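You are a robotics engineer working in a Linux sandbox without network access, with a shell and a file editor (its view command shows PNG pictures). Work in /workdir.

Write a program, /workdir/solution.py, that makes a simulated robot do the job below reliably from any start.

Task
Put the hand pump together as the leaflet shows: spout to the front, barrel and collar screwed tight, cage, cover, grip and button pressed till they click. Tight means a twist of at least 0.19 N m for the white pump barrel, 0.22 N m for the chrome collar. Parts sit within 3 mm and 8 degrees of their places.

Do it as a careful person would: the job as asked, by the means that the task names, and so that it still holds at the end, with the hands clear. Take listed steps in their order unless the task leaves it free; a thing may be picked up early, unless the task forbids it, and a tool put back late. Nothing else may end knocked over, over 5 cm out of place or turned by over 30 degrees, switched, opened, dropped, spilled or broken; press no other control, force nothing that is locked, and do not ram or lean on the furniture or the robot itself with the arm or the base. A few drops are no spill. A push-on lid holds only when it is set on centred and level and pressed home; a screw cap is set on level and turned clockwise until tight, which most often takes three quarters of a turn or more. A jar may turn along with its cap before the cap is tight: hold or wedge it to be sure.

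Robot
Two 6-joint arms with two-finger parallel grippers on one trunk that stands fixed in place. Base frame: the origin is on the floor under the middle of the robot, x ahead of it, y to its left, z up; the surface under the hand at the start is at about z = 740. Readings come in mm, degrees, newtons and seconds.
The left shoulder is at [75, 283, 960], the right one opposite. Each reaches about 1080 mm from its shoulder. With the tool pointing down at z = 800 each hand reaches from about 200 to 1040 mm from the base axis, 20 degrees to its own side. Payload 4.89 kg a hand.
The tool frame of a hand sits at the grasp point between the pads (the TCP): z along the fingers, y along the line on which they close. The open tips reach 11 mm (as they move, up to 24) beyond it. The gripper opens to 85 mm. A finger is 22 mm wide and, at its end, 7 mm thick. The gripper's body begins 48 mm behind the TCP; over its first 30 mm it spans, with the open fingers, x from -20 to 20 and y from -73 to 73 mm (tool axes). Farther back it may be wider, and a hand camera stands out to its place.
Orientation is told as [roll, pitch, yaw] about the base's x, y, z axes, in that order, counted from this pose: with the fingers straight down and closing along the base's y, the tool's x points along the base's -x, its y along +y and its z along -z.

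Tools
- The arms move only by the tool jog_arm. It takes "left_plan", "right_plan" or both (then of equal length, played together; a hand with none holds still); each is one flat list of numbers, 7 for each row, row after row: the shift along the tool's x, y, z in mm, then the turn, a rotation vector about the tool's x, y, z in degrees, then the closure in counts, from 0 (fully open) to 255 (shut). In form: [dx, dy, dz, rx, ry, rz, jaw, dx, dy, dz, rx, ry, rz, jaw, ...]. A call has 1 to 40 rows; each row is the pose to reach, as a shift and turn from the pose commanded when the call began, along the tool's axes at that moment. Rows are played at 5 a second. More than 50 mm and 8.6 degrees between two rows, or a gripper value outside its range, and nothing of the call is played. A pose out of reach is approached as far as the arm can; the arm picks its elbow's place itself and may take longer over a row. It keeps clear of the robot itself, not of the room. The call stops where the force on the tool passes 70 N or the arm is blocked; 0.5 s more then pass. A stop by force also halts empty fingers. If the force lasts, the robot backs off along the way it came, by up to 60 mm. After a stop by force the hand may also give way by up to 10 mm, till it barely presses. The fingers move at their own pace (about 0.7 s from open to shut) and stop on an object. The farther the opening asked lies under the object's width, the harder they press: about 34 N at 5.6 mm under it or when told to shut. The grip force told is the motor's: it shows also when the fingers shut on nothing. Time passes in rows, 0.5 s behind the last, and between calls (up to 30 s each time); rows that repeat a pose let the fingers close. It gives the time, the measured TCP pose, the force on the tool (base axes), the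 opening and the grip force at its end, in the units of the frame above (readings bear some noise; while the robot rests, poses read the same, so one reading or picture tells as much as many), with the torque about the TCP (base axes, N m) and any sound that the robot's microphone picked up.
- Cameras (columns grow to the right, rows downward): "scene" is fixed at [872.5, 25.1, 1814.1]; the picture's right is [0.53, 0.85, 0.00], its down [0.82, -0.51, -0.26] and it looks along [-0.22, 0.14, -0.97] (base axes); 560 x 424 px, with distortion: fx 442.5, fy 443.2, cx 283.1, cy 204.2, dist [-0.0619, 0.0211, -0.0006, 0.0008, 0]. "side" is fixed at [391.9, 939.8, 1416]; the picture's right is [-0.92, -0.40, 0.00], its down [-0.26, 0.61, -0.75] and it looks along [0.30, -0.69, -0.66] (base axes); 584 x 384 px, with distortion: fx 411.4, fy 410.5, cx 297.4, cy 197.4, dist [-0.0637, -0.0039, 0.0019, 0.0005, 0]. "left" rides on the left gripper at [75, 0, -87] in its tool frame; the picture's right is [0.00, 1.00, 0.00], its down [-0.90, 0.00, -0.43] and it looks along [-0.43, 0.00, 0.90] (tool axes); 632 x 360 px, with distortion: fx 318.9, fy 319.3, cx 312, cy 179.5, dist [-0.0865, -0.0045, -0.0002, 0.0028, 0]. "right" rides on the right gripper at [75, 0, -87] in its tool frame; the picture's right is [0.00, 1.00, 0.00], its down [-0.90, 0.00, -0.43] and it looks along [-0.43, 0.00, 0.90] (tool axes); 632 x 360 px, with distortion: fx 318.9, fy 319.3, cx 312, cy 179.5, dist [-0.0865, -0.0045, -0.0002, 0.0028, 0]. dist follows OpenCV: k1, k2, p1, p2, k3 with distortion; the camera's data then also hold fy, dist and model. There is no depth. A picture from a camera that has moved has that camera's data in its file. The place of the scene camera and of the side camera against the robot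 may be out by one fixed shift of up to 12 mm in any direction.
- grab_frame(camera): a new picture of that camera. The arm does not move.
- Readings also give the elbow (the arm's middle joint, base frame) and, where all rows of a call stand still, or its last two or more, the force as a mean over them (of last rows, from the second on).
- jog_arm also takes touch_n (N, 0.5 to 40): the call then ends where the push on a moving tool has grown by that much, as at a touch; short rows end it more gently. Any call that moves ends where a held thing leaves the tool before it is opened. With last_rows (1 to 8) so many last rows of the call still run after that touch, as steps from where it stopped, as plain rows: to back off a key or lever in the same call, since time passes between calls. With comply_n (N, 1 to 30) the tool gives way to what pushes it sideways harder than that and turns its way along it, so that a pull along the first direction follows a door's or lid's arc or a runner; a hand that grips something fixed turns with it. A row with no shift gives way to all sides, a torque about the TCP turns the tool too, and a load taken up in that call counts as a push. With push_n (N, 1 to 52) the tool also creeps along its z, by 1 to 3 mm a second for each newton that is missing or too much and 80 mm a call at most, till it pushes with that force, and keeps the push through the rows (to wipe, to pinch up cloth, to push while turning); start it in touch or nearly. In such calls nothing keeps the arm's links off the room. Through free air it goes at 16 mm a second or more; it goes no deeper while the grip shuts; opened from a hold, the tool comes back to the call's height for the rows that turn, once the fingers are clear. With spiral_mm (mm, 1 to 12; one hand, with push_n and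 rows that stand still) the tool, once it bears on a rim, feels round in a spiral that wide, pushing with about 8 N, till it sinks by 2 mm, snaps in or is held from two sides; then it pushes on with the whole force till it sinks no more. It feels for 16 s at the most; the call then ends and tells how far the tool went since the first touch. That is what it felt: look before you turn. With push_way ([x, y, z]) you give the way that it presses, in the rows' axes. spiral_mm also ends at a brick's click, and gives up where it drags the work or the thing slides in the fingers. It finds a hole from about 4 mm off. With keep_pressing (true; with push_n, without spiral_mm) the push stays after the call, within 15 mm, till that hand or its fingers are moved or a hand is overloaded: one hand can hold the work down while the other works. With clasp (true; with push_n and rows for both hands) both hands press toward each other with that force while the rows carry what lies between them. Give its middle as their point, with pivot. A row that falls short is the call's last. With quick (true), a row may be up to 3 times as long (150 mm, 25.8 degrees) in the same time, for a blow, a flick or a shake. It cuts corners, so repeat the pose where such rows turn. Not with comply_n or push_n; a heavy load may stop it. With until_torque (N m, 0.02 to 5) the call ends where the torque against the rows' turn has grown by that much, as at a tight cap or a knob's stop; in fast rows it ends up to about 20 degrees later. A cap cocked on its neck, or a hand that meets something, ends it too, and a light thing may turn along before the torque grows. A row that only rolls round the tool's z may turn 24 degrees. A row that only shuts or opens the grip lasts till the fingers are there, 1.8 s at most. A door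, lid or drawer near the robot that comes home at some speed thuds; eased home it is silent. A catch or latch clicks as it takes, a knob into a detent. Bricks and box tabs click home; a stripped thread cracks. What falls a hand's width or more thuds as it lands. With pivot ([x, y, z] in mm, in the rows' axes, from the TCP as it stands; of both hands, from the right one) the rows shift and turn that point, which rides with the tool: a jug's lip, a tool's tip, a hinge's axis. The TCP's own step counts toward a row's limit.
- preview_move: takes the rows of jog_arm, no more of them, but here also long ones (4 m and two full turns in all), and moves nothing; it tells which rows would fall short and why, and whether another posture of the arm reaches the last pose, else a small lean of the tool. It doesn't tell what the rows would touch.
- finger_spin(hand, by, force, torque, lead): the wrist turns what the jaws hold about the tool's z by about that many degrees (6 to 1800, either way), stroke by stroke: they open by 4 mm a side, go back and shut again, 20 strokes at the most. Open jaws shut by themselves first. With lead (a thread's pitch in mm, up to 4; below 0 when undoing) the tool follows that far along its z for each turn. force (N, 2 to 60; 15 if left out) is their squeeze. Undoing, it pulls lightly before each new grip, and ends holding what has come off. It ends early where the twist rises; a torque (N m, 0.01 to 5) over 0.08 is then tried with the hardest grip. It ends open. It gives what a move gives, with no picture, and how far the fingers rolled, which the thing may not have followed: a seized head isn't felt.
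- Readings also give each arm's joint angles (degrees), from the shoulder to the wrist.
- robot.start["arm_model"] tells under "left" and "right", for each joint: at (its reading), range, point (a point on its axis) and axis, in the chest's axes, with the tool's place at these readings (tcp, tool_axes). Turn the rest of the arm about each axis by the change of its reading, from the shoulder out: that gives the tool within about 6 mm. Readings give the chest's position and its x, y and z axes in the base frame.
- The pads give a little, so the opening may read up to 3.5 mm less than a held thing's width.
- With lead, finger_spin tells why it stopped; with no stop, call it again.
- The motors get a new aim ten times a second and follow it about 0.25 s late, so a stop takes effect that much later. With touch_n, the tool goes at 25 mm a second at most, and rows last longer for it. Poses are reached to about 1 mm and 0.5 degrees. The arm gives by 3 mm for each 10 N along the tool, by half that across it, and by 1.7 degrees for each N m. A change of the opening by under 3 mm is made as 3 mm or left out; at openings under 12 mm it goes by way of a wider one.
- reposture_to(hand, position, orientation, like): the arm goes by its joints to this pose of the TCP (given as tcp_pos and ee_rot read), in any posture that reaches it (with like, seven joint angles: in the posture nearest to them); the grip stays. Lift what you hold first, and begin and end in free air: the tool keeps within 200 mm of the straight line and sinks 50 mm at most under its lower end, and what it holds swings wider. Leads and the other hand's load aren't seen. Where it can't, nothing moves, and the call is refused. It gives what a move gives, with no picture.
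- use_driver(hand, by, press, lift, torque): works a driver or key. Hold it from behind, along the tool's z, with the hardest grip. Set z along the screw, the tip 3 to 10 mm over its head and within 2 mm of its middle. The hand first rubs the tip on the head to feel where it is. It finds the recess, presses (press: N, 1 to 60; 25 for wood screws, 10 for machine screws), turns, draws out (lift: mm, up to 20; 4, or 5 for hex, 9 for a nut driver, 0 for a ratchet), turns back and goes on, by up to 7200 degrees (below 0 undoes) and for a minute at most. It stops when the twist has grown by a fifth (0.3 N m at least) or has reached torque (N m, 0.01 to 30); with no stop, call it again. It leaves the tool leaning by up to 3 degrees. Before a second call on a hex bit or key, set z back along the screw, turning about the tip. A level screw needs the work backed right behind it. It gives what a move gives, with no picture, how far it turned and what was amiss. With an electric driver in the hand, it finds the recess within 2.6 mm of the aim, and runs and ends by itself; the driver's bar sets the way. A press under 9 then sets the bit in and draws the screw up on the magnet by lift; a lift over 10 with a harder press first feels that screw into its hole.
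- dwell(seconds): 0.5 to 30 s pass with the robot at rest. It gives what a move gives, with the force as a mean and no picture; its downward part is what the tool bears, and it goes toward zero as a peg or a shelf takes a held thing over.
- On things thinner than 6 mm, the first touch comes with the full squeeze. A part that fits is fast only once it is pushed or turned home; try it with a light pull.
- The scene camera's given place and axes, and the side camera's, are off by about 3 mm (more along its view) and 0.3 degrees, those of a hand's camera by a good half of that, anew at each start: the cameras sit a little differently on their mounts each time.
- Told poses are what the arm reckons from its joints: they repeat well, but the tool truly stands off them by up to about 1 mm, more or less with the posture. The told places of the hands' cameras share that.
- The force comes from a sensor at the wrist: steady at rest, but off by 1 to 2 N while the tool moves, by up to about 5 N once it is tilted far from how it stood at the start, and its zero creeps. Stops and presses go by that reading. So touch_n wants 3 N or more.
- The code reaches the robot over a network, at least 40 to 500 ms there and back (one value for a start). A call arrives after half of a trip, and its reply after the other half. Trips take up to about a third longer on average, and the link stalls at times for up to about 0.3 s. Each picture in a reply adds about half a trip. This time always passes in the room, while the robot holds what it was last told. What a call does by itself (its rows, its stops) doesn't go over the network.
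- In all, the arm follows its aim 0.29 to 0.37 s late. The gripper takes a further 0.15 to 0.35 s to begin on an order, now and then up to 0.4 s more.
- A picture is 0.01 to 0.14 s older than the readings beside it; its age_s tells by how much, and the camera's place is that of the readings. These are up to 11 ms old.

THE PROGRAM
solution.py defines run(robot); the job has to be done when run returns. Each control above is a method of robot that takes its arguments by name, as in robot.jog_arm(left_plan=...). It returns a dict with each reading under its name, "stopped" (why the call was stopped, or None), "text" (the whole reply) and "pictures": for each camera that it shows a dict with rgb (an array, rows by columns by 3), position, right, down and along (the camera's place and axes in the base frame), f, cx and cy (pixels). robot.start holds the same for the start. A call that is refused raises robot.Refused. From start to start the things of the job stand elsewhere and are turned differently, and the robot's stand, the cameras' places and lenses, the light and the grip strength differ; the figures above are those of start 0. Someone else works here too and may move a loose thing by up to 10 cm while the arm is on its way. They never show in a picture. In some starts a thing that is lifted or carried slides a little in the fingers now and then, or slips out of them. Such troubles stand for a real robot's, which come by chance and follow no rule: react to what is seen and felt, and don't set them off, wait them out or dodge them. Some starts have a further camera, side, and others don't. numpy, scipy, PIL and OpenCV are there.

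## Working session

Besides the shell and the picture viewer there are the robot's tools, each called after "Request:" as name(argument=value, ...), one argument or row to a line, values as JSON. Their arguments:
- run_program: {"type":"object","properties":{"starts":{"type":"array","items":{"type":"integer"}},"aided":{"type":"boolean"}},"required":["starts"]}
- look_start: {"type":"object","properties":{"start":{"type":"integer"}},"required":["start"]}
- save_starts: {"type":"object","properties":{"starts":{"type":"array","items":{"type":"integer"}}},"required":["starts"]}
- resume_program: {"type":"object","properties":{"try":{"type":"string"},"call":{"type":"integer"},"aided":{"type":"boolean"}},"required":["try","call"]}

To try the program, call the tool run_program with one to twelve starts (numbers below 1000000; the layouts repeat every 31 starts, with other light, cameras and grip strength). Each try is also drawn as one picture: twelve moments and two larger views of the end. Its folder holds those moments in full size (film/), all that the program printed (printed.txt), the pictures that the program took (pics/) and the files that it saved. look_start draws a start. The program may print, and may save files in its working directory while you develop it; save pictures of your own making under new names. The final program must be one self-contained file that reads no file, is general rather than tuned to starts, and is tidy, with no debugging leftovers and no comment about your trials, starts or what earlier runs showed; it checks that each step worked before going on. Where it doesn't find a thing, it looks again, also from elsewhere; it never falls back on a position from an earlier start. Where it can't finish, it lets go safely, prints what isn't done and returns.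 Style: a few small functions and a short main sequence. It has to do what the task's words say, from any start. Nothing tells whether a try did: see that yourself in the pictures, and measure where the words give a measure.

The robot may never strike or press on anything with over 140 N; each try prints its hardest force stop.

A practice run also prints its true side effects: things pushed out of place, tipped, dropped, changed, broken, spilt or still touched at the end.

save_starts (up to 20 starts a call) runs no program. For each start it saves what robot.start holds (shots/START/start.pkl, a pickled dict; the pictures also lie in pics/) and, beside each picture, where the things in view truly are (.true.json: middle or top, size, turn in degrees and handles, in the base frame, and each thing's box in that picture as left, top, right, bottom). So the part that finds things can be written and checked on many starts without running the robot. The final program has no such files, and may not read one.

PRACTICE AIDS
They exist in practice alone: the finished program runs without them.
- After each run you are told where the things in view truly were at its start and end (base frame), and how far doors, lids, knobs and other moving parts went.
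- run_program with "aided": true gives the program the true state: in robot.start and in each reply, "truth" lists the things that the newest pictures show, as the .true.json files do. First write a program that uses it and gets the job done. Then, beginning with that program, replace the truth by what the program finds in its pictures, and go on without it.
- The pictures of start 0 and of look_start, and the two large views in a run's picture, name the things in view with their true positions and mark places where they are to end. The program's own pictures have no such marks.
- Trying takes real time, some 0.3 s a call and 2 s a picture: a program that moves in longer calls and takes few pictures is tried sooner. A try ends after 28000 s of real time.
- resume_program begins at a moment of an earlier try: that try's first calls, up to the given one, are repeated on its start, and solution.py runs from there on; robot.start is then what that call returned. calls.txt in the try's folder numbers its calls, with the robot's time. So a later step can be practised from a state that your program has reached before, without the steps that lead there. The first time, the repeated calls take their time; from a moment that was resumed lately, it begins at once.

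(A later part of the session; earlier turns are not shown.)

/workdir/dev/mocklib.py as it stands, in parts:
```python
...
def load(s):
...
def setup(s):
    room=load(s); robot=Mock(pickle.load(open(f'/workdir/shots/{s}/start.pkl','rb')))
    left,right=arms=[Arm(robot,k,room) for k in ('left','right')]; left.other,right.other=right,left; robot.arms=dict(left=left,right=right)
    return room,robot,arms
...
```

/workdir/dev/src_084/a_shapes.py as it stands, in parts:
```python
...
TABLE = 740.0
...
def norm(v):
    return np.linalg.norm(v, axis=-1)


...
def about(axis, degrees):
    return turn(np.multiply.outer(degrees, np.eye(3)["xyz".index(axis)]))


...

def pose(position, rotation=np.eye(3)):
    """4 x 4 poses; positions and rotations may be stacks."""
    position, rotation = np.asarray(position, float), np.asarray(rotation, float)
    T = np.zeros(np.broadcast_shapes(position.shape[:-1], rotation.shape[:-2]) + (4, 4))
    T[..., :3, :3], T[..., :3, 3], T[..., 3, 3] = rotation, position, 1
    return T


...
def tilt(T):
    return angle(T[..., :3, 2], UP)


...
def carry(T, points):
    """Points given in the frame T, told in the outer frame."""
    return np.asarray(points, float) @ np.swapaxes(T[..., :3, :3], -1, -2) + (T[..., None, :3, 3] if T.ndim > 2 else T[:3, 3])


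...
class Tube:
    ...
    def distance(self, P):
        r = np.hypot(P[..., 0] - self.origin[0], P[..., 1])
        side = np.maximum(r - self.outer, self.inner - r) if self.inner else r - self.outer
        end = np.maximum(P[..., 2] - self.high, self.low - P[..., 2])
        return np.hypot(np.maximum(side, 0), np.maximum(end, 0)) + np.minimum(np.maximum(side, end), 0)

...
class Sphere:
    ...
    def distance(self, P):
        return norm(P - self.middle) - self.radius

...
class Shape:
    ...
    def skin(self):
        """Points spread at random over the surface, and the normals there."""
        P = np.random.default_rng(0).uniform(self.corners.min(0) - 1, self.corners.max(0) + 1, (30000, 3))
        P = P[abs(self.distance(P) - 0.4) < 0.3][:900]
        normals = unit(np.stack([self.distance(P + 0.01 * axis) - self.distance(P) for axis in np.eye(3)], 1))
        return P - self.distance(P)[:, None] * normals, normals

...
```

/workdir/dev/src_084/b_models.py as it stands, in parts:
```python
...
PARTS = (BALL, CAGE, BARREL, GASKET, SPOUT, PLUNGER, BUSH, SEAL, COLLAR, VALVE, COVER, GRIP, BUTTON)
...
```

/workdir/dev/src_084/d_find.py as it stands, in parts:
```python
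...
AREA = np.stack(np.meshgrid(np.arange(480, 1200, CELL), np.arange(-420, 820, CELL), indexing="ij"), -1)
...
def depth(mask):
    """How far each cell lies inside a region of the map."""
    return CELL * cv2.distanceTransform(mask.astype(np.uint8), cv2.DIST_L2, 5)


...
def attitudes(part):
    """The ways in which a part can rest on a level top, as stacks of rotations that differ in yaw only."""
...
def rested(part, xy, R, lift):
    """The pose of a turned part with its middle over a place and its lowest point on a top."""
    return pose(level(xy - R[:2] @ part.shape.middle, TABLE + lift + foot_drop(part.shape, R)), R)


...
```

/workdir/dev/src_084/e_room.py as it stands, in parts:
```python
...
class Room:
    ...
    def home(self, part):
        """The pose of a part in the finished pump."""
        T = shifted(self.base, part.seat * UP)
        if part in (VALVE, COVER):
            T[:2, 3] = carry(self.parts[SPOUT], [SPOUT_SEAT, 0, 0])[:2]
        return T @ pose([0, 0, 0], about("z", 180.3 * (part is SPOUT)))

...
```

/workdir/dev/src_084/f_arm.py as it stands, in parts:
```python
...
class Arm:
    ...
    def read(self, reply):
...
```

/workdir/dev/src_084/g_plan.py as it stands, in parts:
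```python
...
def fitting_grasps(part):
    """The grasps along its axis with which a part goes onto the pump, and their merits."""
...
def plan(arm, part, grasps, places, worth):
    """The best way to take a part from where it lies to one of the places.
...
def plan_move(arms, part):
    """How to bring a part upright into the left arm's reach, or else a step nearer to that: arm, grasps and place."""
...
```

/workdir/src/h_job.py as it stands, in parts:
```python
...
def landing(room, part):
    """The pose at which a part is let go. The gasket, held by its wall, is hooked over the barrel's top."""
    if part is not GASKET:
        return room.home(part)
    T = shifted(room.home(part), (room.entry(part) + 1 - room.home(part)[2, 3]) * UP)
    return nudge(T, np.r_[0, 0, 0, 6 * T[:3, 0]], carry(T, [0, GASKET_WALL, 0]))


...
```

```bash
cd /workdir; ls runs/085_start2077 runs/085_start2077/film; ls runs/085_start2077/pics | tr '\n' ' ' | cut -c1-2500; echo; cat src/g_plan.py
```

```text
runs/085_start2077:
calls.txt
film
film.png
pics
printed.txt
solution.py

runs/085_start2077/film:
00_0s.png
01_51s.png
02_77s.png
03_121s.png
04_193s.png
05_246s.png
06_343s.png
07_515s.png
08_717s.png
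09_1048s.png
10_1169s.png
11_1333s.png
000_left.json 000_left.png 000_right.json 000_right.png 000_scene.json 000_scene.png 000_side.json 000_side.png 003_right.json 003_right.png 006_right.json 006_right.png 008_right.json 008_right.png 010_right.json 010_right.png 015_left.json 015_left.png 017_left.json 017_left.png 019_left.json 019_left.png 022_left.json 022_left.png 024_left.json 024_left.png 027_left.json 027_left.png 030_left.json 030_left.png 032_left.json 032_left.png 035_left.json 035_left.png 038_left.json 038_left.png 040_left.json 040_left.png 043_left.json 043_left.png 047_right.json 047_right.png 050_right.json 050_right.png 052_right.json 052_right.png 055_right.json 055_right.png 057_right.json 057_right.png 060_right.json 060_right.png 063_right.json 063_right.png 065_right.json 065_right.png 067_right.json 067_right.png 070_right.json 070_right.png 074_left.json 074_left.png 076_left.json 076_left.png 078_left.json 078_left.png 081_left.json 081_left.png 083_left.json 083_left.png 085_left.json 085_left.png 088_left.json 088_left.png 090_left.json 090_left.png 094_left.json 094_left.png 096_left.json 096_left.png 105_left.json 105_left.png 116_left.json 116_left.png 119_left.json 119_left.png 121_left.json 121_left.png 124_left.json 124_left.png 132_left.json 132_left.png 150_left.json 150_left.png 152_left.json 152_left.png 155_left.json 155_left.png 158_left.json 158_left.png 166_left.json 166_left.png 173_left.json 173_left.png 175_left.json 175_left.png 179_left.json 179_left.png 181_left.json 181_left.png 189_left.json 189_left.png 216_left.json 216_left.png 219_left.json 219_left.png 221_left.json 221_left.png 223_left.json 223_left.png 231_left.json 231_left.png 238_left.json 238_left.png 240_left.json 240_left.png 243_left.json 243_left.png 246_left.json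 246_left.png 253_left.json 253_left.png 273_left.json 273_left.png 275_left.json 275_left.png 279_left.json 279_left.png 281_left.json 281_left.png 288_left.json 288_left.png 300_left.json 300_left.png 302_left.json 302_left.png 305_left.json 305_left.png 308_left.json 308_left.png 315_left.json 315_left.png 325_left.json 325_left.png 328_left.json 328_left.png 331_left.json 331_left.png 333_left.json 333_left.png 340_left.json 340_left.png 352_left.json 352_left.png 354_left.json 354_left.png 357_left.json 357_left.png 359_left.json 359_left.png 368_left.json 368_left.png 380_left.json 380_left.png 382_left.json 382_left.png 386_left.json 386_left.png 388_left.json 388_left.png 395_left.json 395_left.png 407_left.js



# ---------------------------------------------------------------- planning

HOVER, LIFT = 50.0, 35.0


def vantage(arm, point, part, views=(), back=70):
    """A tool pose from which the camera sees a point well, and otherwise than the views so far; None if there is none."""
    options = grid(range(0, 360, 15), (0, 12, 24, 36, 46), back + np.array([0, 30, 50, 70]))
    R = turn(np.outer(options[:, 1], np.cross(unit((point - arm.pan) * [1, 1, 0]), UP))) @ about("z", options[:, 0]) @ DOWN
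    T = pose(point - options[:, 2:] * R[:, :, 2], R)
    eyes = carry(T, CAMERA[None, :3, 3])[:, 0]
    cost = abs(arm.spin(T) - arm.spin(arm.aim)) / 120 + abs(arm.spin(T)) / 300 + options[:, 1] / 30 + options[:, 2] / 50
    cost += np.maximum(angle(eyes - point, UP) - 35, 0) / 10 + 4 * ~arm.overhead(T)
    for view in views:
        cost += np.maximum(43 - angle(eyes - point, view.frame[:3, 3] - point), 0) / 6
    sights = point + np.linspace(0.15, 0.8, 14)[:, None, None] * (eyes - point)
    cost += np.maximum(12 - arm.room.distance(sights, 12, [part]).min(0), 0) / 4
    cost[(arm.reach(T) < 8) | (arm.clearance(T, OPEN, horizon=20) < 18)] = np.inf
    return T[cost.argmin()] if cost.min() < np.inf else None


def grasp_poses(part, lean, height, aside, deep):
    """Tool poses in a part's frame that take its axis at a height, so far beside the pads' middle and behind their tips."""
    R = about("y", lean) @ DOWN
    return pose(np.outer(height, UP) - aside[:, None] * R[:, :, 0] + (deep - tip_reach(part.width))[:, None] * R[:, :, 2], R)


def wall_grasps():
    """The soft gasket is pinched by its wall with a corner of the pads, since their whole width could wedge in it."""
    lean = np.array([-20.0, 20, -30, 30])
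    side, none = np.sign(lean), np.zeros(4)
    G = shifted(grasp_poses(GASKET, lean, none + GASKET.tips, -11 * side, none), np.c_[4 * side, none + GASKET_WALL, none])
    return G, 1 - abs(lean) / 200


def fitting_grasps(part):
    """The grasps along its axis with which a part goes onto the pump, and their merits."""
    if part is GASKET:
        return wall_grasps()
    higher, aside = grid((0, 1.2, 2.5, 4, 7), (0, -3.5, 3.5, -7, 7)).T
    higher, aside = (values[part.tips + higher < part.hold[1] - 2] for values in (higher, aside))
    return grasp_poses(part, 0 * aside, part.tips + higher, aside, 0 * aside), 1 - 0.1 * higher - 0.05 * abs(aside)


@functools.cache
def moving_grasps(part):
    """Grasps from all sides that hold a part well enough to move it, and their merits."""
    if part is GASKET:
        return wall_grasps()
    low, high = part.hold
    heights = np.linspace(low, high, 2 + int((high - low) / 14) + 1)[1:-1]
    options = grid(np.arange(-180, 180, 7.5), heights, (-8, -4, 0, 4, 8), (0.5, 1.5, 2.5, 3.5, 4.5, 6, 8, 10, 13, 17))
    G = grasp_poses(part, *options.T)
    line = carry(np.linalg.inv(G), np.outer(np.linspace(low, high, 25)[1::2], UP))
    inside = np.minimum(11 - abs(line[..., 0]), tip_reach(part.width) - line[..., 2])
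    merit = np.minimum(np.clip(inside / 3.5, 0, 1).mean(1) * (high - low) / min(high - low, 14), 1)
    merit -= abs(options[:, 1] - part.shape.middle[2]) / 200 + abs(options[:, 2]) / 150
    G, merit = G[merit > 0.15], merit[merit > 0.15]
    points = finger_points(round(part.width + 4))[::2]
    free = np.concatenate([part.shape.distance(carry(some, points)).min(1) for some in np.array_split(G, 40)]) > 0.5
    return G[free], merit[free]


def ease(arm, part, T, opening):
    """How easily the hand gets to a stack of poses and away again: 0 at best."""
    around = np.stack([T, backed(T, 3), backed(T, 20), backed(T, HOVER), shifted(T, LIFT * UP)])
    reach = arm.reach(around).min(0)
    score = np.full(len(T), -np.inf)
    if np.any(reach > 6):
        T, around, reach, within = T[reach > 6], around[:, reach > 6], reach[reach > 6], reach > 6
        gaps = arm.clearance(around, opening, [part], 4)
        score[within] = np.where(gaps.min(0) < 0.1, -np.inf, -0.2 * np.maximum(3 - gaps[1:].min(0), 0))
        score[within] -= (180 - tilt(T)) / 120 + abs(arm.spin(T)) / 900 + np.maximum(25 - reach, 0) / 100
    return score


def opening_for(part):
    return part.width + 11


def plan(arm, part, grasps, places, worth):
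    """The best way to take a part from where it lies to one of the places.

    Gives the grasp for taking it, the same grasp as it counts at the place (a round part may turn), and the place.
    """
    G, merit = grasps
    tips = grid((-11, 11), (-part.width / 2 - 7, part.width / 2 + 7), [tip_reach(part.width)])
    floor = TABLE + 8 * ((places[0, 2, 3] - foot_drop(part.shape, places[0, :3, :3]) - TABLE + 1) // 8)
    if part is not SPOUT:
        usable = (tilt(places[0] @ G) > 124) & (carry(places[0] @ G, tips)[..., 2].min(1) > floor + 0.2)
        G, merit = G[usable], merit[usable]
    T, rolls = arm.room.parts[part], pose([0, 0, 0], about("z", np.arange(0, 360, 15.0)))
    turned = (rolls[:, None] @ G).reshape(-1, 4, 4)
    there, tools = turned if part is SPOUT else np.tile(G, (len(rolls), 1, 1)), T @ turned
    merit = np.tile(merit, len(rolls))
    for failed in arm.room.failed_grasps:
        merit = merit - 0.3 * (norm((tools - failed)[:, :3, :3].reshape(-1, 9)) < 0.5)
    rough = merit - (360 - tilt(tools) - tilt(places[0] @ there)) / 120 + np.random.default_rng(0).uniform(0, 0.25, len(merit))
    rough[(arm.reach(tools) < 8) | (tilt(places[0] @ there) < 124)] = -np.inf
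    rough[carry(tools, tips)[..., 2].min(1) < TABLE + arm.room.top(T)] = -np.inf
    order = np.argsort(-rough)[:np.sum(rough > -np.inf)]
    best = (-np.inf, None)
    for batch in np.split(order[:2400], range(300, min(len(order), 2400), 300)):
        if len(batch) and best[1] is None:
            score = merit[batch] + ease(arm, part, tools[batch], opening_for(part))
            score[part.shape.distance(carry(turned[batch], finger_points(round(opening_for(part))))).min(1) < 2.5] = -np.inf
            for k in np.argsort(-score)[:24]:
                if score[k] > best[0]:
                    total = score[k] + worth + ease(arm, part, places @ there[batch[k]], opening_for(part))
                    if total.max() > best[0]:
                        best = (total.max(), (turned[batch[k]], there[batch[k]], places[total.argmax()]))
    return best


def resting_places(part, spots, upright, shoulder):
    """Stacks of poses for a part at the spots, upright or lying with its top toward a shoulder, and their worth."""
    yaws = np.arange(0, 360, 30.0) if upright else np.arange(-100, 101, 25.0)
    toward = np.degrees(np.arctan2(*(shoulder - spots)[:, 1::-1].T))
    worth = -np.add.outer(0.03 * np.arange(len(spots)), abs(yaws) / 300 * (not upright)).ravel()
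    for R in [np.eye(3)] if upright else on_side(part):
        turns = about("z", np.add.outer(toward, yaws)) @ R
        for fall in (0,) if upright else (0, 5):
            middle = spots[:, None] + UP * (foot_drop(part.shape, R) + R[2] @ part.shape.middle + fall)
            yield pose(middle - turns @ part.shape.middle, turns).reshape(-1, 4, 4), worth - fall / 20


def plan_move(arms, part):
    """How to bring a part upright into the left arm's reach, or else a step nearer to that: arm, grasps and place."""
    for upright in (True, False):
        for arm in arms:
            if norm(arm.room.parts[part][:2, 3] - arm.pan[:2]) < 1120:
                spots = arm.room.spots(part, {arms[0], arm})
                options = [plan(arm, part, moving_grasps(part), *places)
                           for places in resting_places(part, spots, upright, arms[0].pan) if len(spots)]
                yield from [(score - 2 * (not upright), arm, way) for score, way in options if way]
```

View /workdir/runs/085_start2077/film.png

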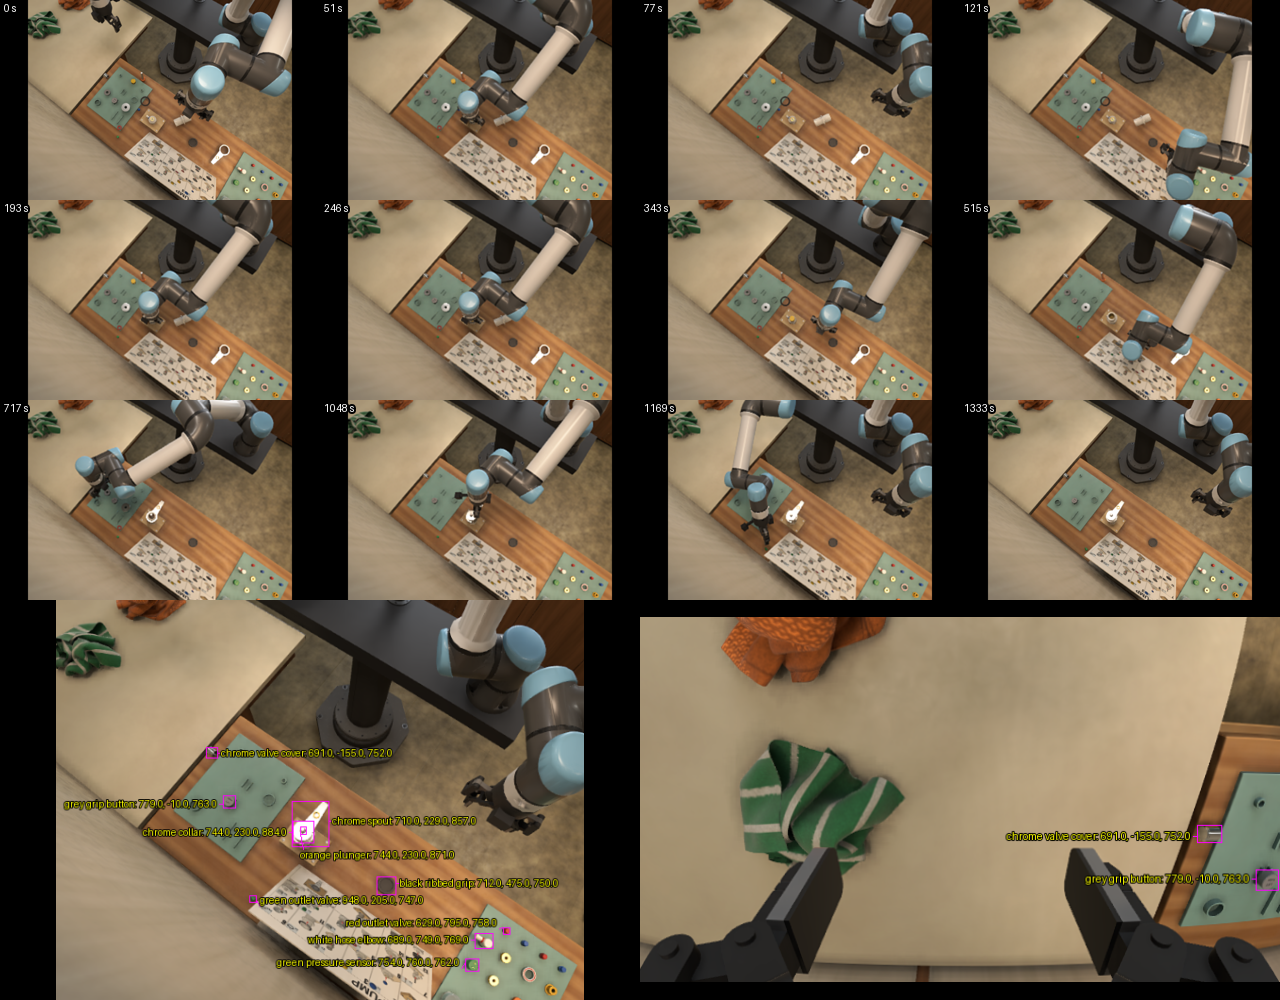

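```bash
cd /workdir; ls runs/085_start2077/pics | grep png | tail -26 | tr '\n' ' '; echo; cat > dev/track.py <<'EOF'
# track.py RUN x,y,z[;x,y,z] : crops of all hand pictures that show given points
import sys,glob,json,numpy as np,cv2
run=sys.argv[1]; P=np.array([[float(v) for v in p.split(',')] for p in sys.argv[2].split(';')]); lo=int(sys.argv[3]) if len(sys.argv)>3 else 0
tiles=[]
for f in sorted(glob.glob(f'/workdir/runs/{run}/pics/*.json')):
    n=f.split('/')[-1][:-5]
    if ('left' not in n and 'right' not in n) or int(n.split('_')[0])<lo or 'true' in n: continue
    j=json.load(open(f)); im=cv2.imread(f[:-5]+'.png')
    R=np.array([j['right'],j['down'],j['along']]); C=(P-j['position'])@R.T
    if (C[:,2]<20).any(): continue
    uv=cv2.projectPoints(C,np.zeros(3),np.zeros(3),np.array([[j['f'],0,j['cx']],[0,j.get('fy',j['f']),j['cy']],[0,0,1.]]),np.array(j.get('dist',[0]*5),float))[0][:,0]
    ok=(uv>5).all(1)&(uv<[627,355]).all(1)&(np.abs(C[:,:2]/C[:,2:]).max(1)<1.3)
    if not ok.any() or C[:,2].min()>420: continue
    row=[]
    for p,o,c in zip(uv,ok,C):
        h=int(j['f']*22/c[2])+2
        t=cv2.resize(cv2.getRectSubPix(im,(2*h,2*h),tuple(p)),(80,80),interpolation=cv2.INTER_CUBIC) if o else np.zeros((80,80,3),np.uint8)
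        row.append(t)
    t=np.vstack(row); cv2.putText(t,n[:5],(2,11),0,0.4,(0,255,255),1); tiles.append(t)
W=14
while len(tiles)%W: tiles.append(tiles[0]*0)
cv2.imwrite('/workdir/pics/track.png',np.vstack([np.hstack(tiles[i:i+W]) for i in range(0,len(tiles),W)])); print(len(tiles))
EOF
python3 dev/track.py 085_start2077 "925,129,749;948,205,747"
```

```text
468_right.png 470_right.png 472_right.png 475_right.png 477_right.png 480_right.png 483_right.png 485_right.png 487_right.png 490_right.png 492_right.png 494_right.png 497_right.png 499_right.png 502_right.png 505_right.png 507_right.png 509_right.png 512_right.png 514_right.png 516_right.png 519_right.png 521_right.png 524_right.png 527_right.png 529_right.png 
70
```

View /workdir/pics/track.png

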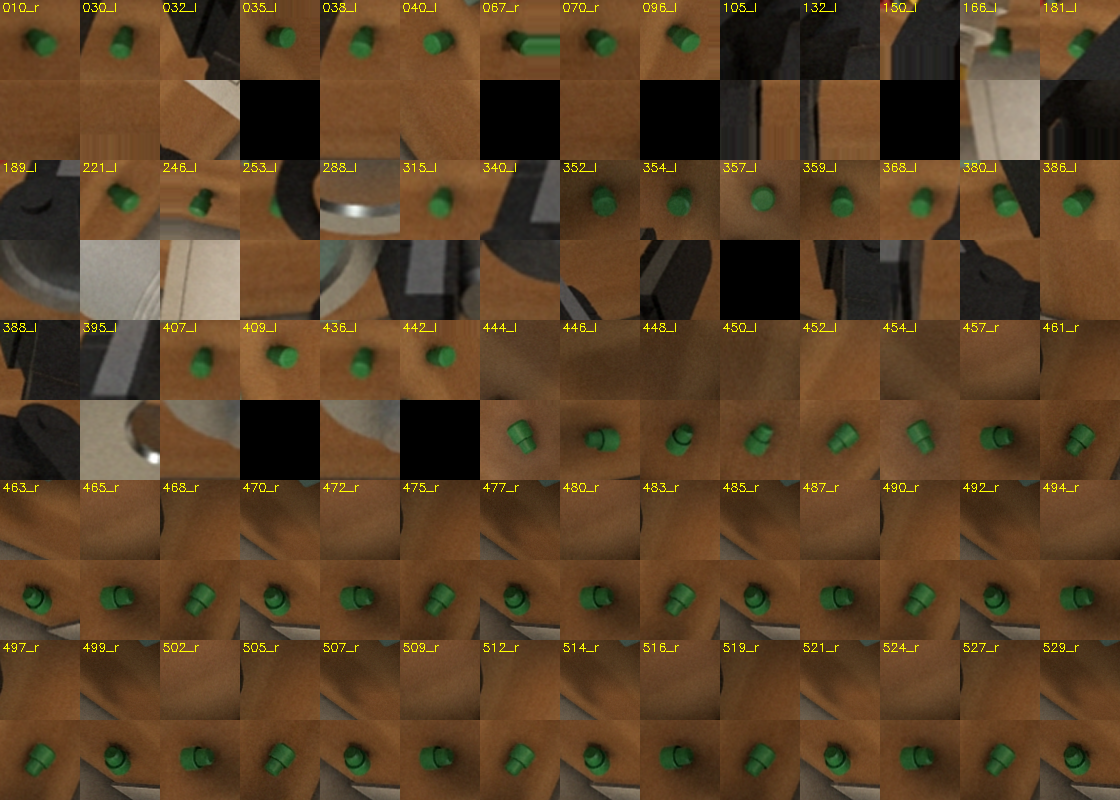

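```bash
cd /workdir; cat dev/mocklib.py; cat src/b_models.py; ls dev/rooms | head -3; nproc
```

```text
import sys,glob,pickle,time,traceback; sys.path[:0]=['/workdir/dev']
exec(''.join(open(f).read() for f in sorted(glob.glob('/workdir/src/[a-y]_*.py'))))
np.set_printoptions(precision=1,suppress=True,linewidth=170)
class Mock:
    class Refused(Exception): pass
    def __init__(s,start):
        s.start=start; s.t=0; s.T={}; s.w={'left':85.3,'right':85.3}; s.hold={'left':0,'right':0}
        for k in s.w: s.T[k]=pose(start[k+'_tcp_pos'],Rotation.from_euler('xyz',start[k+'_ee_rot'],degrees=True).as_matrix()@DOWN)
    def reply(s,stopped=None):
        r=dict(stopped=stopped,text='',t=s.t)
        for k in s.w:
            r[k+'_tcp_pos']=s.T[k][:3,3]; r[k+'_ee_rot']=Rotation.from_matrix(s.T[k][:3,:3]@DOWN).as_euler('xyz',degrees=True); r[k+'_grip_width']=max(s.w[k],s.hold[k]); r[k+'_contact_force']=[0,0,0]; r[k+'_ft_torque']=[0,0,0]; r[k+'_grasp_force']=20*(s.hold[k]>0)
        return r
    def jog_arm(s,left_plan=None,right_plan=None,**kw):
        k='left' if left_plan else 'right'; rows=np.reshape(left_plan or right_plan,(-1,7)); d=np.diff(np.vstack([np.zeros(7),rows]),axis=0)
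        assert len(rows)<=40 and norm(d[:,:3]).max()<=50 and norm(d[:,3:6]).max()<=8.6,(rows,)
        P=s.T[k]@pose(rows[:,:3],turn(rows[:,3:6])); a=s.arms[k]
        if a.reach(P).min()<-3 or abs(a.spin(P)).max()>174: print('   UNREACH',k,a.reach(P).min(),abs(a.spin(P)).max())
        s.T[k]=P[-1]; s.w[k]=85.3-.335*rows[-1,6]; s.t+=.2*len(rows)+.8
        if s.w[k]>s.hold[k]: s.hold[k]=0
        return s.reply()
    def finger_spin(s,hand,**kw):
        s.t+=80; s.w[hand]=s.hold[hand]+8; s.hold[hand]=0; return s.reply('rose to the torque')
def load(s):
    d=pickle.load(open(f'/workdir/dev/rooms/full{s}.pkl','rb')); room=Room()
    room.base,room.leaflet,room.table,room.tops=d['base'],d['leaflet'],d['table'],d['tops']
    room.fixtures=[(Shape(*[Tube(*b) if isinstance(b,tuple) else Hull(b) for b in bs]),U) for bs,U in d['fixtures']]
    for p in PARTS:
        t=d['truth'][p.name]; U=d['parts'].get(p.name,np.eye(4)); tl=t['tilt']*(p is not BALL)
        az=np.degrees(np.arctan2(U[1,2],U[0,2]))
        R=about('z',np.degrees(np.arctan2(U[1,0],U[0,0]))) if tl<3 else about('z',az)@about('y',float(tl))
        room.parts[p]=rested2(room,p,pose(np.array(t['centre'])-R@p.shape.middle,R))
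    return room
def rested2(room,p,T):
    low=T[2,3]-foot_drop(p.shape,T[:3,:3]); gap=(low-TABLE+4)%8-4
    if abs(gap)<1.6 or low<TABLE: T=shifted(T,-gap*UP)
    return T
def locate(arms,part):
    room=arms[0].room; look_at(arms,part,70); return []
Arm.look=lambda s:None
def vantage(arm,point,part,views=(),back=70,_v=vantage):
    class V: pass
    vs=[]
    if views: v=V(); v.frame=arm.tool@CAMERA; vs=[v]
    return _v(arm,point,part,vs,back)
check_hold=lambda arm:None
_pick=pick; LOGS=[]
def pick(arm,part,grasp,there,views):
    T=arm.room.parts[part]; arm.travel(backed(T@grasp,HOVER),opening_for(part)); arm.robot.hold[arm.side]=0
    g=arm.grip
    def grip(o): arm.robot.hold[arm.side]=part.width-4*(part is SEAL); g(o)
    arm.grip=grip
    try: _pick(arm,part,grasp,there,[])
    finally: del arm.grip
    LOGS.append(f"{arm.side[0]}{180-tilt(T@grasp):.0f}/{180-tilt(grasp):.0f}")
_sd=set_down
def set_down(arm,place):
    part=arm.load[0]; _sd(arm,place); arm.room.parts[part]=place
def push_home(arm,part,_p=push_home):
    arm.clicked=True; _p(arm,part); arm.room.parts[part]=arm.room.home(part)
sight_spout=lambda arms:0
def setup(s):
    room=load(s); robot=Mock(pickle.load(open(f'/workdir/shots/{s}/start.pkl','rb')))
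    left,right=arms=[Arm(robot,k,room) for k in ('left','right')]; left.other,right.other=right,left; robot.arms=dict(left=left,right=right)
    return room,robot,arms
Room.review=lambda s,v:[]


# ---------------------------------------------------------------- the things of the job

BOARD_COLOUR, WOOD, GREY, BLUE, GREEN, YELLOW, ORANGE, RED, UNSEEN = range(9)
HUES = np.array([(0, 0), (0.5, -0.33), (0.24, 0.02), (-0.1, 0.5), (-0.3, -0.4), (0.33, -0.75), (0.8, -0.55), (1.0, -0.05)])


ANY, BLACK, MATT, WHITE, CHROME = (-3, 3), (-3, -0.55), (-0.5, 0.25), (0.0, 3), (-0.5, 3)
SPOUT_SEAT, GASKET_WALL = 56.0, 24.3


@dataclasses.dataclass(eq=False)
class Part:
    """A pump part. Its frame has the origin at its foot and z up, as it sits in the pump."""

    name: str
    colour: int
    shade: tuple  # how light it is beside the board (natural logarithm, least and most)
    shape: Shape
    width: float  # the opening of the fingers that hold it
    hold: tuple  # lowest and highest z of the stretch that they may take
    tips: float  # z of their tips while it is fitted
    seat: float  # height of its foot over the table when it is home
    proud: float  # how much higher it may stand when it is let go
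    straddle: float = 0  # the opening of the fingers that push it home
    top: float = 0  # z at which they push, if that is not its very top
    screws: bool = False
    clicks: bool = False

    def __post_init__(self):
        self.coloured = Shape(self.shape.bodies[0]) if self.colour == ORANGE else self.shape
        self.thin = self.shape.height < 6
        self.top = self.top or np.ceil(self.shape.height)


BALL = Part("ball", BLUE, ANY, Shape(Sphere(7.9)), 16, (7, 9), 4.3, 61, 2.5, top=15.5)
CAGE = Part("cage", YELLOW, ANY, Shape(Tube(10.1, 13.1, 0, 19), Tube(0, 13.1, 19, 21.3)), 26, (1, 22), 6, 60, 3, top=21.6, clicks=True)
BARREL = Part("barrel", GREY, WHITE, Shape(Tube(14.5, 20, 0, 40), Tube(14.5, 27, 40, 45), Tube(14.5, 20, 45, 90)),
              39.5, (47, 90), 62, 50, 8, straddle=26, screws=True)
GASKET = Part("gasket", GREY, BLACK, Shape(Tube(20.8, 27.5, 0, 4)), 7, (0, 4), 0.4, 95, 48, straddle=46)
SPOUT = Part("spout", GREY, CHROME, Shape(Tube(22, 28, 0, 28), Tube(5.5, 8.4, 28, 35.5, SPOUT_SEAT), Tube(0, 6, 0, 12, 88),
                                          Hull([(x, i * y, z) for x, y in ((23.5, 16), (96, 9)) for i in (-1, 1) for z in (12, 28)])),
             56, (0, 28), 10, 99, 3, straddle=44, top=28)
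PLUNGER = Part("plunger", ORANGE, ANY, Shape(Tube(0, 13.3, 0, 10), Tube(0, 6, 10, 98)), 12, (30, 98), 72, 82, 20)
BUSH = Part("bush", GREY, MATT, Shape(Tube(6.6, 14.2, 0, 6.8), Tube(6.6, 18.5, 6.8, 15.6)), 36.7, (6.5, 16), 8.8, 133, 9, straddle=16)
SEAL = Part("seal", RED, ANY, Shape(Tube(6.5, 12.5, 0, 5)), 25, (0, 5), 0.4, 149, 6, straddle=15)
COLLAR = Part("collar", GREY, CHROME, Shape(Tube(20.5, 24, 0, 28), Tube(6.8, 24, 28, 34)),
              48, (0, 34), 14, 127, 8.5, straddle=20, screws=True)
VALVE = Part("valve", GREEN, ANY, Shape(Tube(0, 4.3, 0, 7), Tube(0, 6.5, 7, 16.1), Tube(0, 5.1, 16.1, 17.6)),
             13, (7, 17), 9.5, 127, 4.5)
COVER = Part("cover", GREY, CHROME, Shape(Tube(9, 11.9, 0, 19), Tube(0, 11.8, 19, 21.6), Tube(0, 10.5, 21.6, 23)),
             24, (0, 23), 9, 127, 5, clicks=True)
GRIP = Part("grip", GREY, BLACK, Shape(Tube(6.3, 23.3, 0, 12), Tube(0, 23.3, 12, 15), Tube(16.5, 23.3, 15, 20)),
            46.5, (0, 20), 5, 168, 9, top=14, clicks=True)
BUTTON = Part("button", GREY, MATT, Shape(Tube(0, 15.7, 0, 13.6)), 32, (0, 14), 7, 182.2, 7, clicks=True)
PARTS = (BALL, CAGE, BARREL, GASKET, SPOUT, PLUNGER, BUSH, SEAL, COLLAR, VALVE, COVER, GRIP, BUTTON)
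DRUMS = (CAGE, COLLAR, COVER, GRIP, BUTTON)  # these have the same outline either way up

BLOCK = Shape(box((-42, 42), (-60, 60), (0, 20)))
NECK = Shape(Tube(0, 20, 40, 50), Tube(0, 14, 50, 60), Tube(6.2, 9, 60, 64))
NUT = Shape(Hull([(23.1 * np.cos(a), 23.1 * np.sin(a), z) for a in np.arange(6) * np.pi / 3 for z in (20, 40)]),
            box((-6, 6), (-41, -20), (26, 38)))
BASE = Shape(*BLOCK.bodies, *NUT.bodies, *NECK.bodies)

BOARD = Shape(box((-150, 150), (-125, 125), (0, 8)))
NESTS = [(Shape(Tube(inner, outer, 8, top)), np.array([x, y, 0])) for x, y, inner, outer, top in
         ((-105, -80, 4.5, 8, 16), (-105, 80, 4.5, 8, 16), (-35, 80, 14, 17.5, 16), (100, -80, 13.5, 17.5, 20))]
NESTS += [(Shape(box(xs, (y - 2.5, y + 2.5), (8, 16))), np.zeros(3)) for xs, ys in
          (((-50, -20), (-9, 9)), ((20, 50), (-13, 2.5)), ((70, 130), (45, 85))) for y in ys]
LEAFLET = Shape(Hull([(x, y, z) for x, z in ((0, 0), (0, 4), (187, 265), (193, 261), (193, 0)) for y in (-210, 210)]))


def tip_reach(width):
    """How far the finger tips stand beyond the TCP."""
    return np.sqrt(57.5 ** 2 - (width / 2 - 5.5) ** 2) - 33.2


def fingers(width):
    """The fingers and their links in the tool frame."""
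    pad = [(11, 0, 0), (11, 7.5, 0), (11, 0, 38), (11, 7.5, 38)]
    back = [(8, 7, 6), (8, 10.5, 14), (8, 7, 38), (8, 13, 38)]
    link = [(19.5, 1, 39), (19.5, 12, 39), (14, 29, 46), (14, 31, 55), (19.5, 31, 90),
            (19.5, 7 - width / 2, 90), (14, 68 - width / 2, 97)]
    return Shape(*[Hull([(i * x, side * (width / 2 + y), tip_reach(width) - behind) for x, y, behind in piece for i in (-1, 1)])
                   for piece in (pad, back, link) for side in (-1, 1)])
full0.pkl
full1.pkl
full10.pkl
2
```

```bash
cd /workdir; python3 - <<'EOF'
import cv2,numpy as np
ims=[cv2.imread(f'runs/085_start2077/pics/{n}.png') for n in ('444_left','450_left','457_right','463_right')]
cv2.imwrite('pics/four.png',np.vstack([np.hstack(ims[:2]),np.hstack(ims[2:])]))
EOF
grep -n "def rested\|def on_side\|def foot_drop\|def fingers\|def tip_reach" -A12 src/*.py | cut -d- -f3- | cut -c1-150 | head -80
```

```text
src/b_models.py:74:def tip_reach(width):
    """How far the finger tips stand beyond the TCP."""
    return np.sqrt(57.5 ** 2 - (width / 2 - 5.5) ** 2) - 33.2


src/b_models.py:79:def fingers(width):
    """The fingers and their links in the tool frame."""
    pad = [(11, 0, 0), (11, 7.5, 0), (11, 0, 38), (11, 7.5, 38)]
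    back = [(8, 7, 6), (8, 10.5, 14), (8, 7, 38), (8, 13, 38)]
    link = [(19.5, 1, 39), (19.5, 12, 39), (14, 29, 46), (14, 31, 55), (19.5, 31, 90),
            (19.5, 7 - width / 2, 90), (14, 68 - width / 2, 97)]
    return Shape(*[Hull([(i * x, side * (width / 2 + y), tip_reach(width) - behind) for x, y, behind in piece for i in (-1, 1)])
                   for piece in (pad, back, link) for side in (-1, 1)])

src/d_find.py:168:def on_side(part):
    """The two ways in which a part lies on its side with its top toward x. The spout's arm slopes down to the ground."""
    return about("y", {BARREL: 99.0, PLUNGER: 94.7}.get(part, 90.0)) @ about("z", [-78.5, 78.5] if part is SPOUT else [0.0, 180])


def attitudes(part):
    """The ways in which a part can rest on a level top, as stacks of rotations that differ in yaw only."""
    yaws = about("z", np.arange(0, 360, 10.0 if part.shape.radius > 40 else 22.5))
    if part is SPOUT:
        return [yaws @ R for R in (np.eye(3), *on_side(part), about("y", 186.0))]
    if part in (BALL, GASKET, SEAL):
        return [yaws[:1]]
    return [yaws[:1], yaws @ on_side(part)[0]] + [yaws[:1] @ about("x", 180.0)] * (part is not PLUNGER)

src/d_find.py:183:def foot_drop(shape, R):
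    """How far the lowest point of a turned shape lies under its origin."""
    return -np.min(shape.corners @ R[2])


def surroundings(shape, T, view):
    """Points that show just beside a shape, and farther round it."""
    eye = into(T, view.frame[:3, 3])
    span = np.linspace(-1, 1, 45) * (1.2 * shape.radius + 14)
    across = np.stack(np.meshgrid(span, span), -1).reshape(-1, 2) @ view.frame[:3, :2].T @ T[:3, :3]
    P = shape.middle + unit(shape.middle - eye) * shape.radius + across
    rim, near = shape.blocks(P, eye, -1.5), shape.blocks(P, eye, -5)
    return carry(T, P[near & ~rim]), carry(T, P[~near])

src/d_find.py:262:def rested(part, xy, R, lift):
    """The pose of a turned part with its middle over a place and its lowest point on a top."""
    return pose(level(xy - R[:2] @ part.shape.middle, TABLE + lift + foot_drop(part.shape, R)), R)


def settle(part, T, views):
    """Refines the pose of a part, and lays it level on a top where it is nearly so."""
    free = fit(part.shape, T, views, (3, 3, 3, 10, 10, 10), (4, 3, 2, 2))
    off = min((tilt(free) - tilt(turns[0]) for turns in attitudes(part)), key=abs)
    T = nudge(free, np.r_[0, 0, 0, off * unit(np.cross(free[:3, 2], UP))], carry(free, part.shape.middle))
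    low = T[2, 3] - foot_drop(part.shape, T[:3, :3]) - TABLE
    drop = min(low - np.array([0, 8, 16, 20]), key=abs) * (low < 24)
    T = fit(part.shape, shifted(T, -drop * UP), views, (2, 2, 0.01 if low < 24 else 2, 0.001, 0.001, 5), (3, 2))
```

View /workdir/pics/four.png

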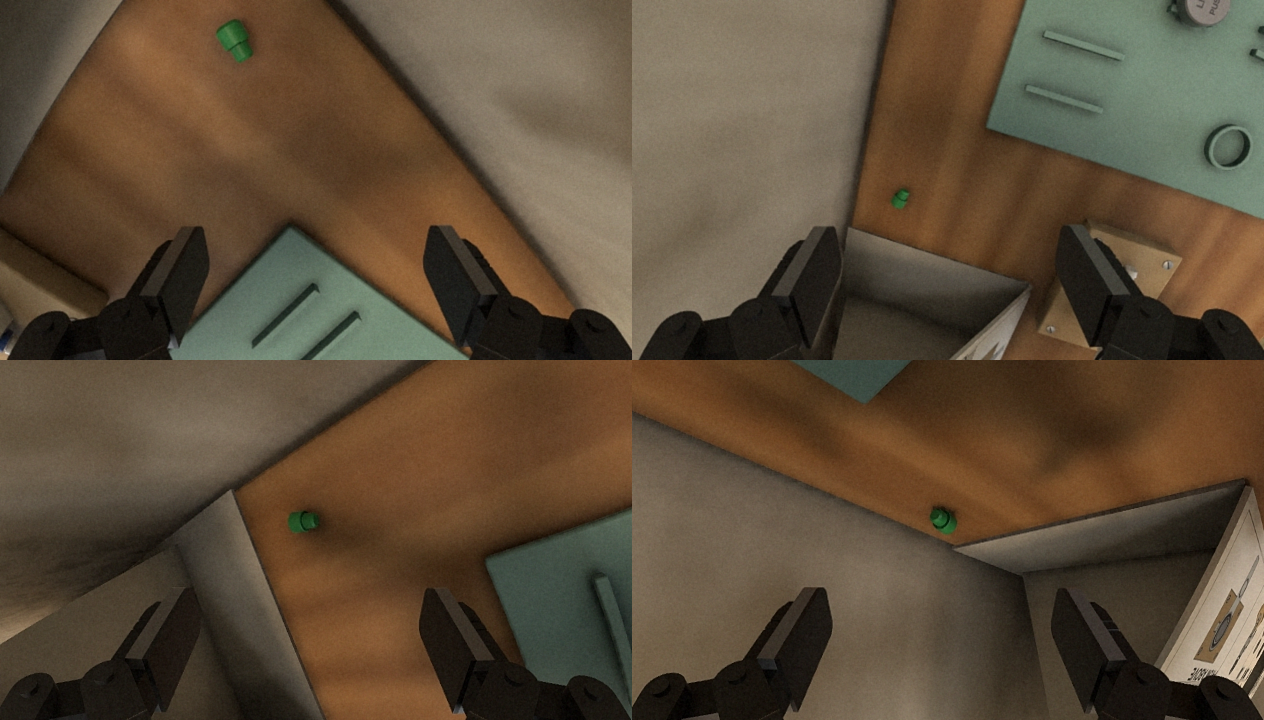

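```bash
cd /workdir; cat > dev/hemmed.py <<'EOF'
# Monte-Carlo: a part is moved by 50-100 mm when its turn has come; is there a way to take it?
exec(open('/workdir/dev/mocklib.py').read())
seed=int(sys.argv[1]); rng=np.random.default_rng(seed); out=[]; t0=time.time()
def scene(s,k):
    room,robot,arms=setup(s)
    for p in PARTS[:k]: room.parts[p]=room.home(p); room.fitted.append(p)
    return room,robot,arms
def cell(xy): return np.unravel_index(np.argmin(norm(AREA-xy)),AREA.shape[:2])
while time.time()-t0<float(sys.argv[2]):
    s,k=rng.integers(31),rng.integers(13); part=PARTS[k]; room,robot,arms=scene(s,k); T=room.parts[part]
    mid=carry(T,part.shape.middle); a=rng.uniform(0,2*np.pi); xy=mid[:2]+rng.uniform(50,100)*np.array([np.cos(a),np.sin(a)])
    att=attitudes(part); R=min((t[0] for t in att),key=lambda R:abs(tilt(R)-tilt(T)))
    if rng.random()<0.25 and len(att)>1: R=att[1][0]
    R=about('z',rng.uniform(0,360))@R; c=cell(xy)
    if not depth(room.table)[c]>0.6*part.shape.radius+5 or room.tops[c]>8: continue
    U=rested(part,xy,R,room.tops[c]); pts=carry(U,part.shape.skin[0]); pts=pts[pts[:,2]>TABLE+room.tops[c]+2.5]
    if room.distance(pts,3,[part]).min()<2: continue
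    room.parts[part]=U; ok=False; t1=time.time()
    if tilt(U)<1: ok=bool(plan(arms[0],part,fitting_grasps(part),landing(room,part)[None],0)[1])
    if not ok: ok=next(plan_move(arms,part),None) is not None
    out.append((s,k,U,ok))
    if not ok: print('NO WAY',s,part.name,carry(U,part.shape.middle),'tilt %.0f'%tilt(U),'%.0fs'%(time.time()-t1),flush=True)
    pickle.dump(out,open(f'/workdir/dev/hem{seed}.pkl','wb'))
print(len(out),'samples',sum(not o[3] for o in out),'without a way')
EOF
export OMP_NUM_THREADS=1 OPENBLAS_NUM_THREADS=1; (python3 dev/hemmed.py 1 500 > /tmp/h1.txt 2>&1 & python3 dev/hemmed.py 2 500 > /tmp/h2.txt 2>&1; wait); cat /tmp/h1.txt /tmp/h2.txt
```

```text
NO WAY 14 seal [1054.1  242.5  742.5] tilt 0 1s
NO WAY 13 valve [1006.5   99.1  746.5] tilt 90 2s
NO WAY 5 valve [902.5 -60.5 746.5] tilt 90 2s
NO WAY 8 bush [812.  249.8 747.8] tilt 0 7s
NO WAY 11 seal [981.7 133.3 742.5] tilt 0 2s
NO WAY 1 ball [1025.7 -123.5  747.9] tilt 0 3s
NO WAY 21 seal [884.5 250.9 742.5] tilt 0 2s
NO WAY 14 spout [819.3 669.2 761.2] tilt 90 3s
557 samples 8 without a way
NO WAY 6 valve [985.  103.5 746.5] tilt 90 2s
NO WAY 22 spout [752.5 449.2 761.2] tilt 90 3s
NO WAY 14 seal [1028.5  194.7  742.5] tilt 0 1s
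NO WAY 8 valve [981.2 122.6 748.8] tilt 180 2s
NO WAY 20 spout [724.8 688.6 761.2] tilt 90 3s
NO WAY 0 ball [767.9  71.9 755.9] tilt 0 5s
NO WAY 17 spout [707.2 628.7 761.2] tilt 90 3s
NO WAY 23 spout [673.6 657.1 761.2] tilt 90 3s
NO WAY 6 valve [1033.9  102.9  748.8] tilt 0 2s
NO WAY 7 seal [682.9  76.2 742.5] tilt 0 3s
NO WAY 21 spout [736.8 589.5 761.2] tilt 90 4s
NO WAY 14 seal [1025.3  198.   742.5] tilt 0 1s
NO WAY 24 spout [647.9 517.4 761.2] tilt 90 3s
NO WAY 26 gasket [1008.4   12.4  742. ] tilt 0 2s
610 samples 14 without a way
```

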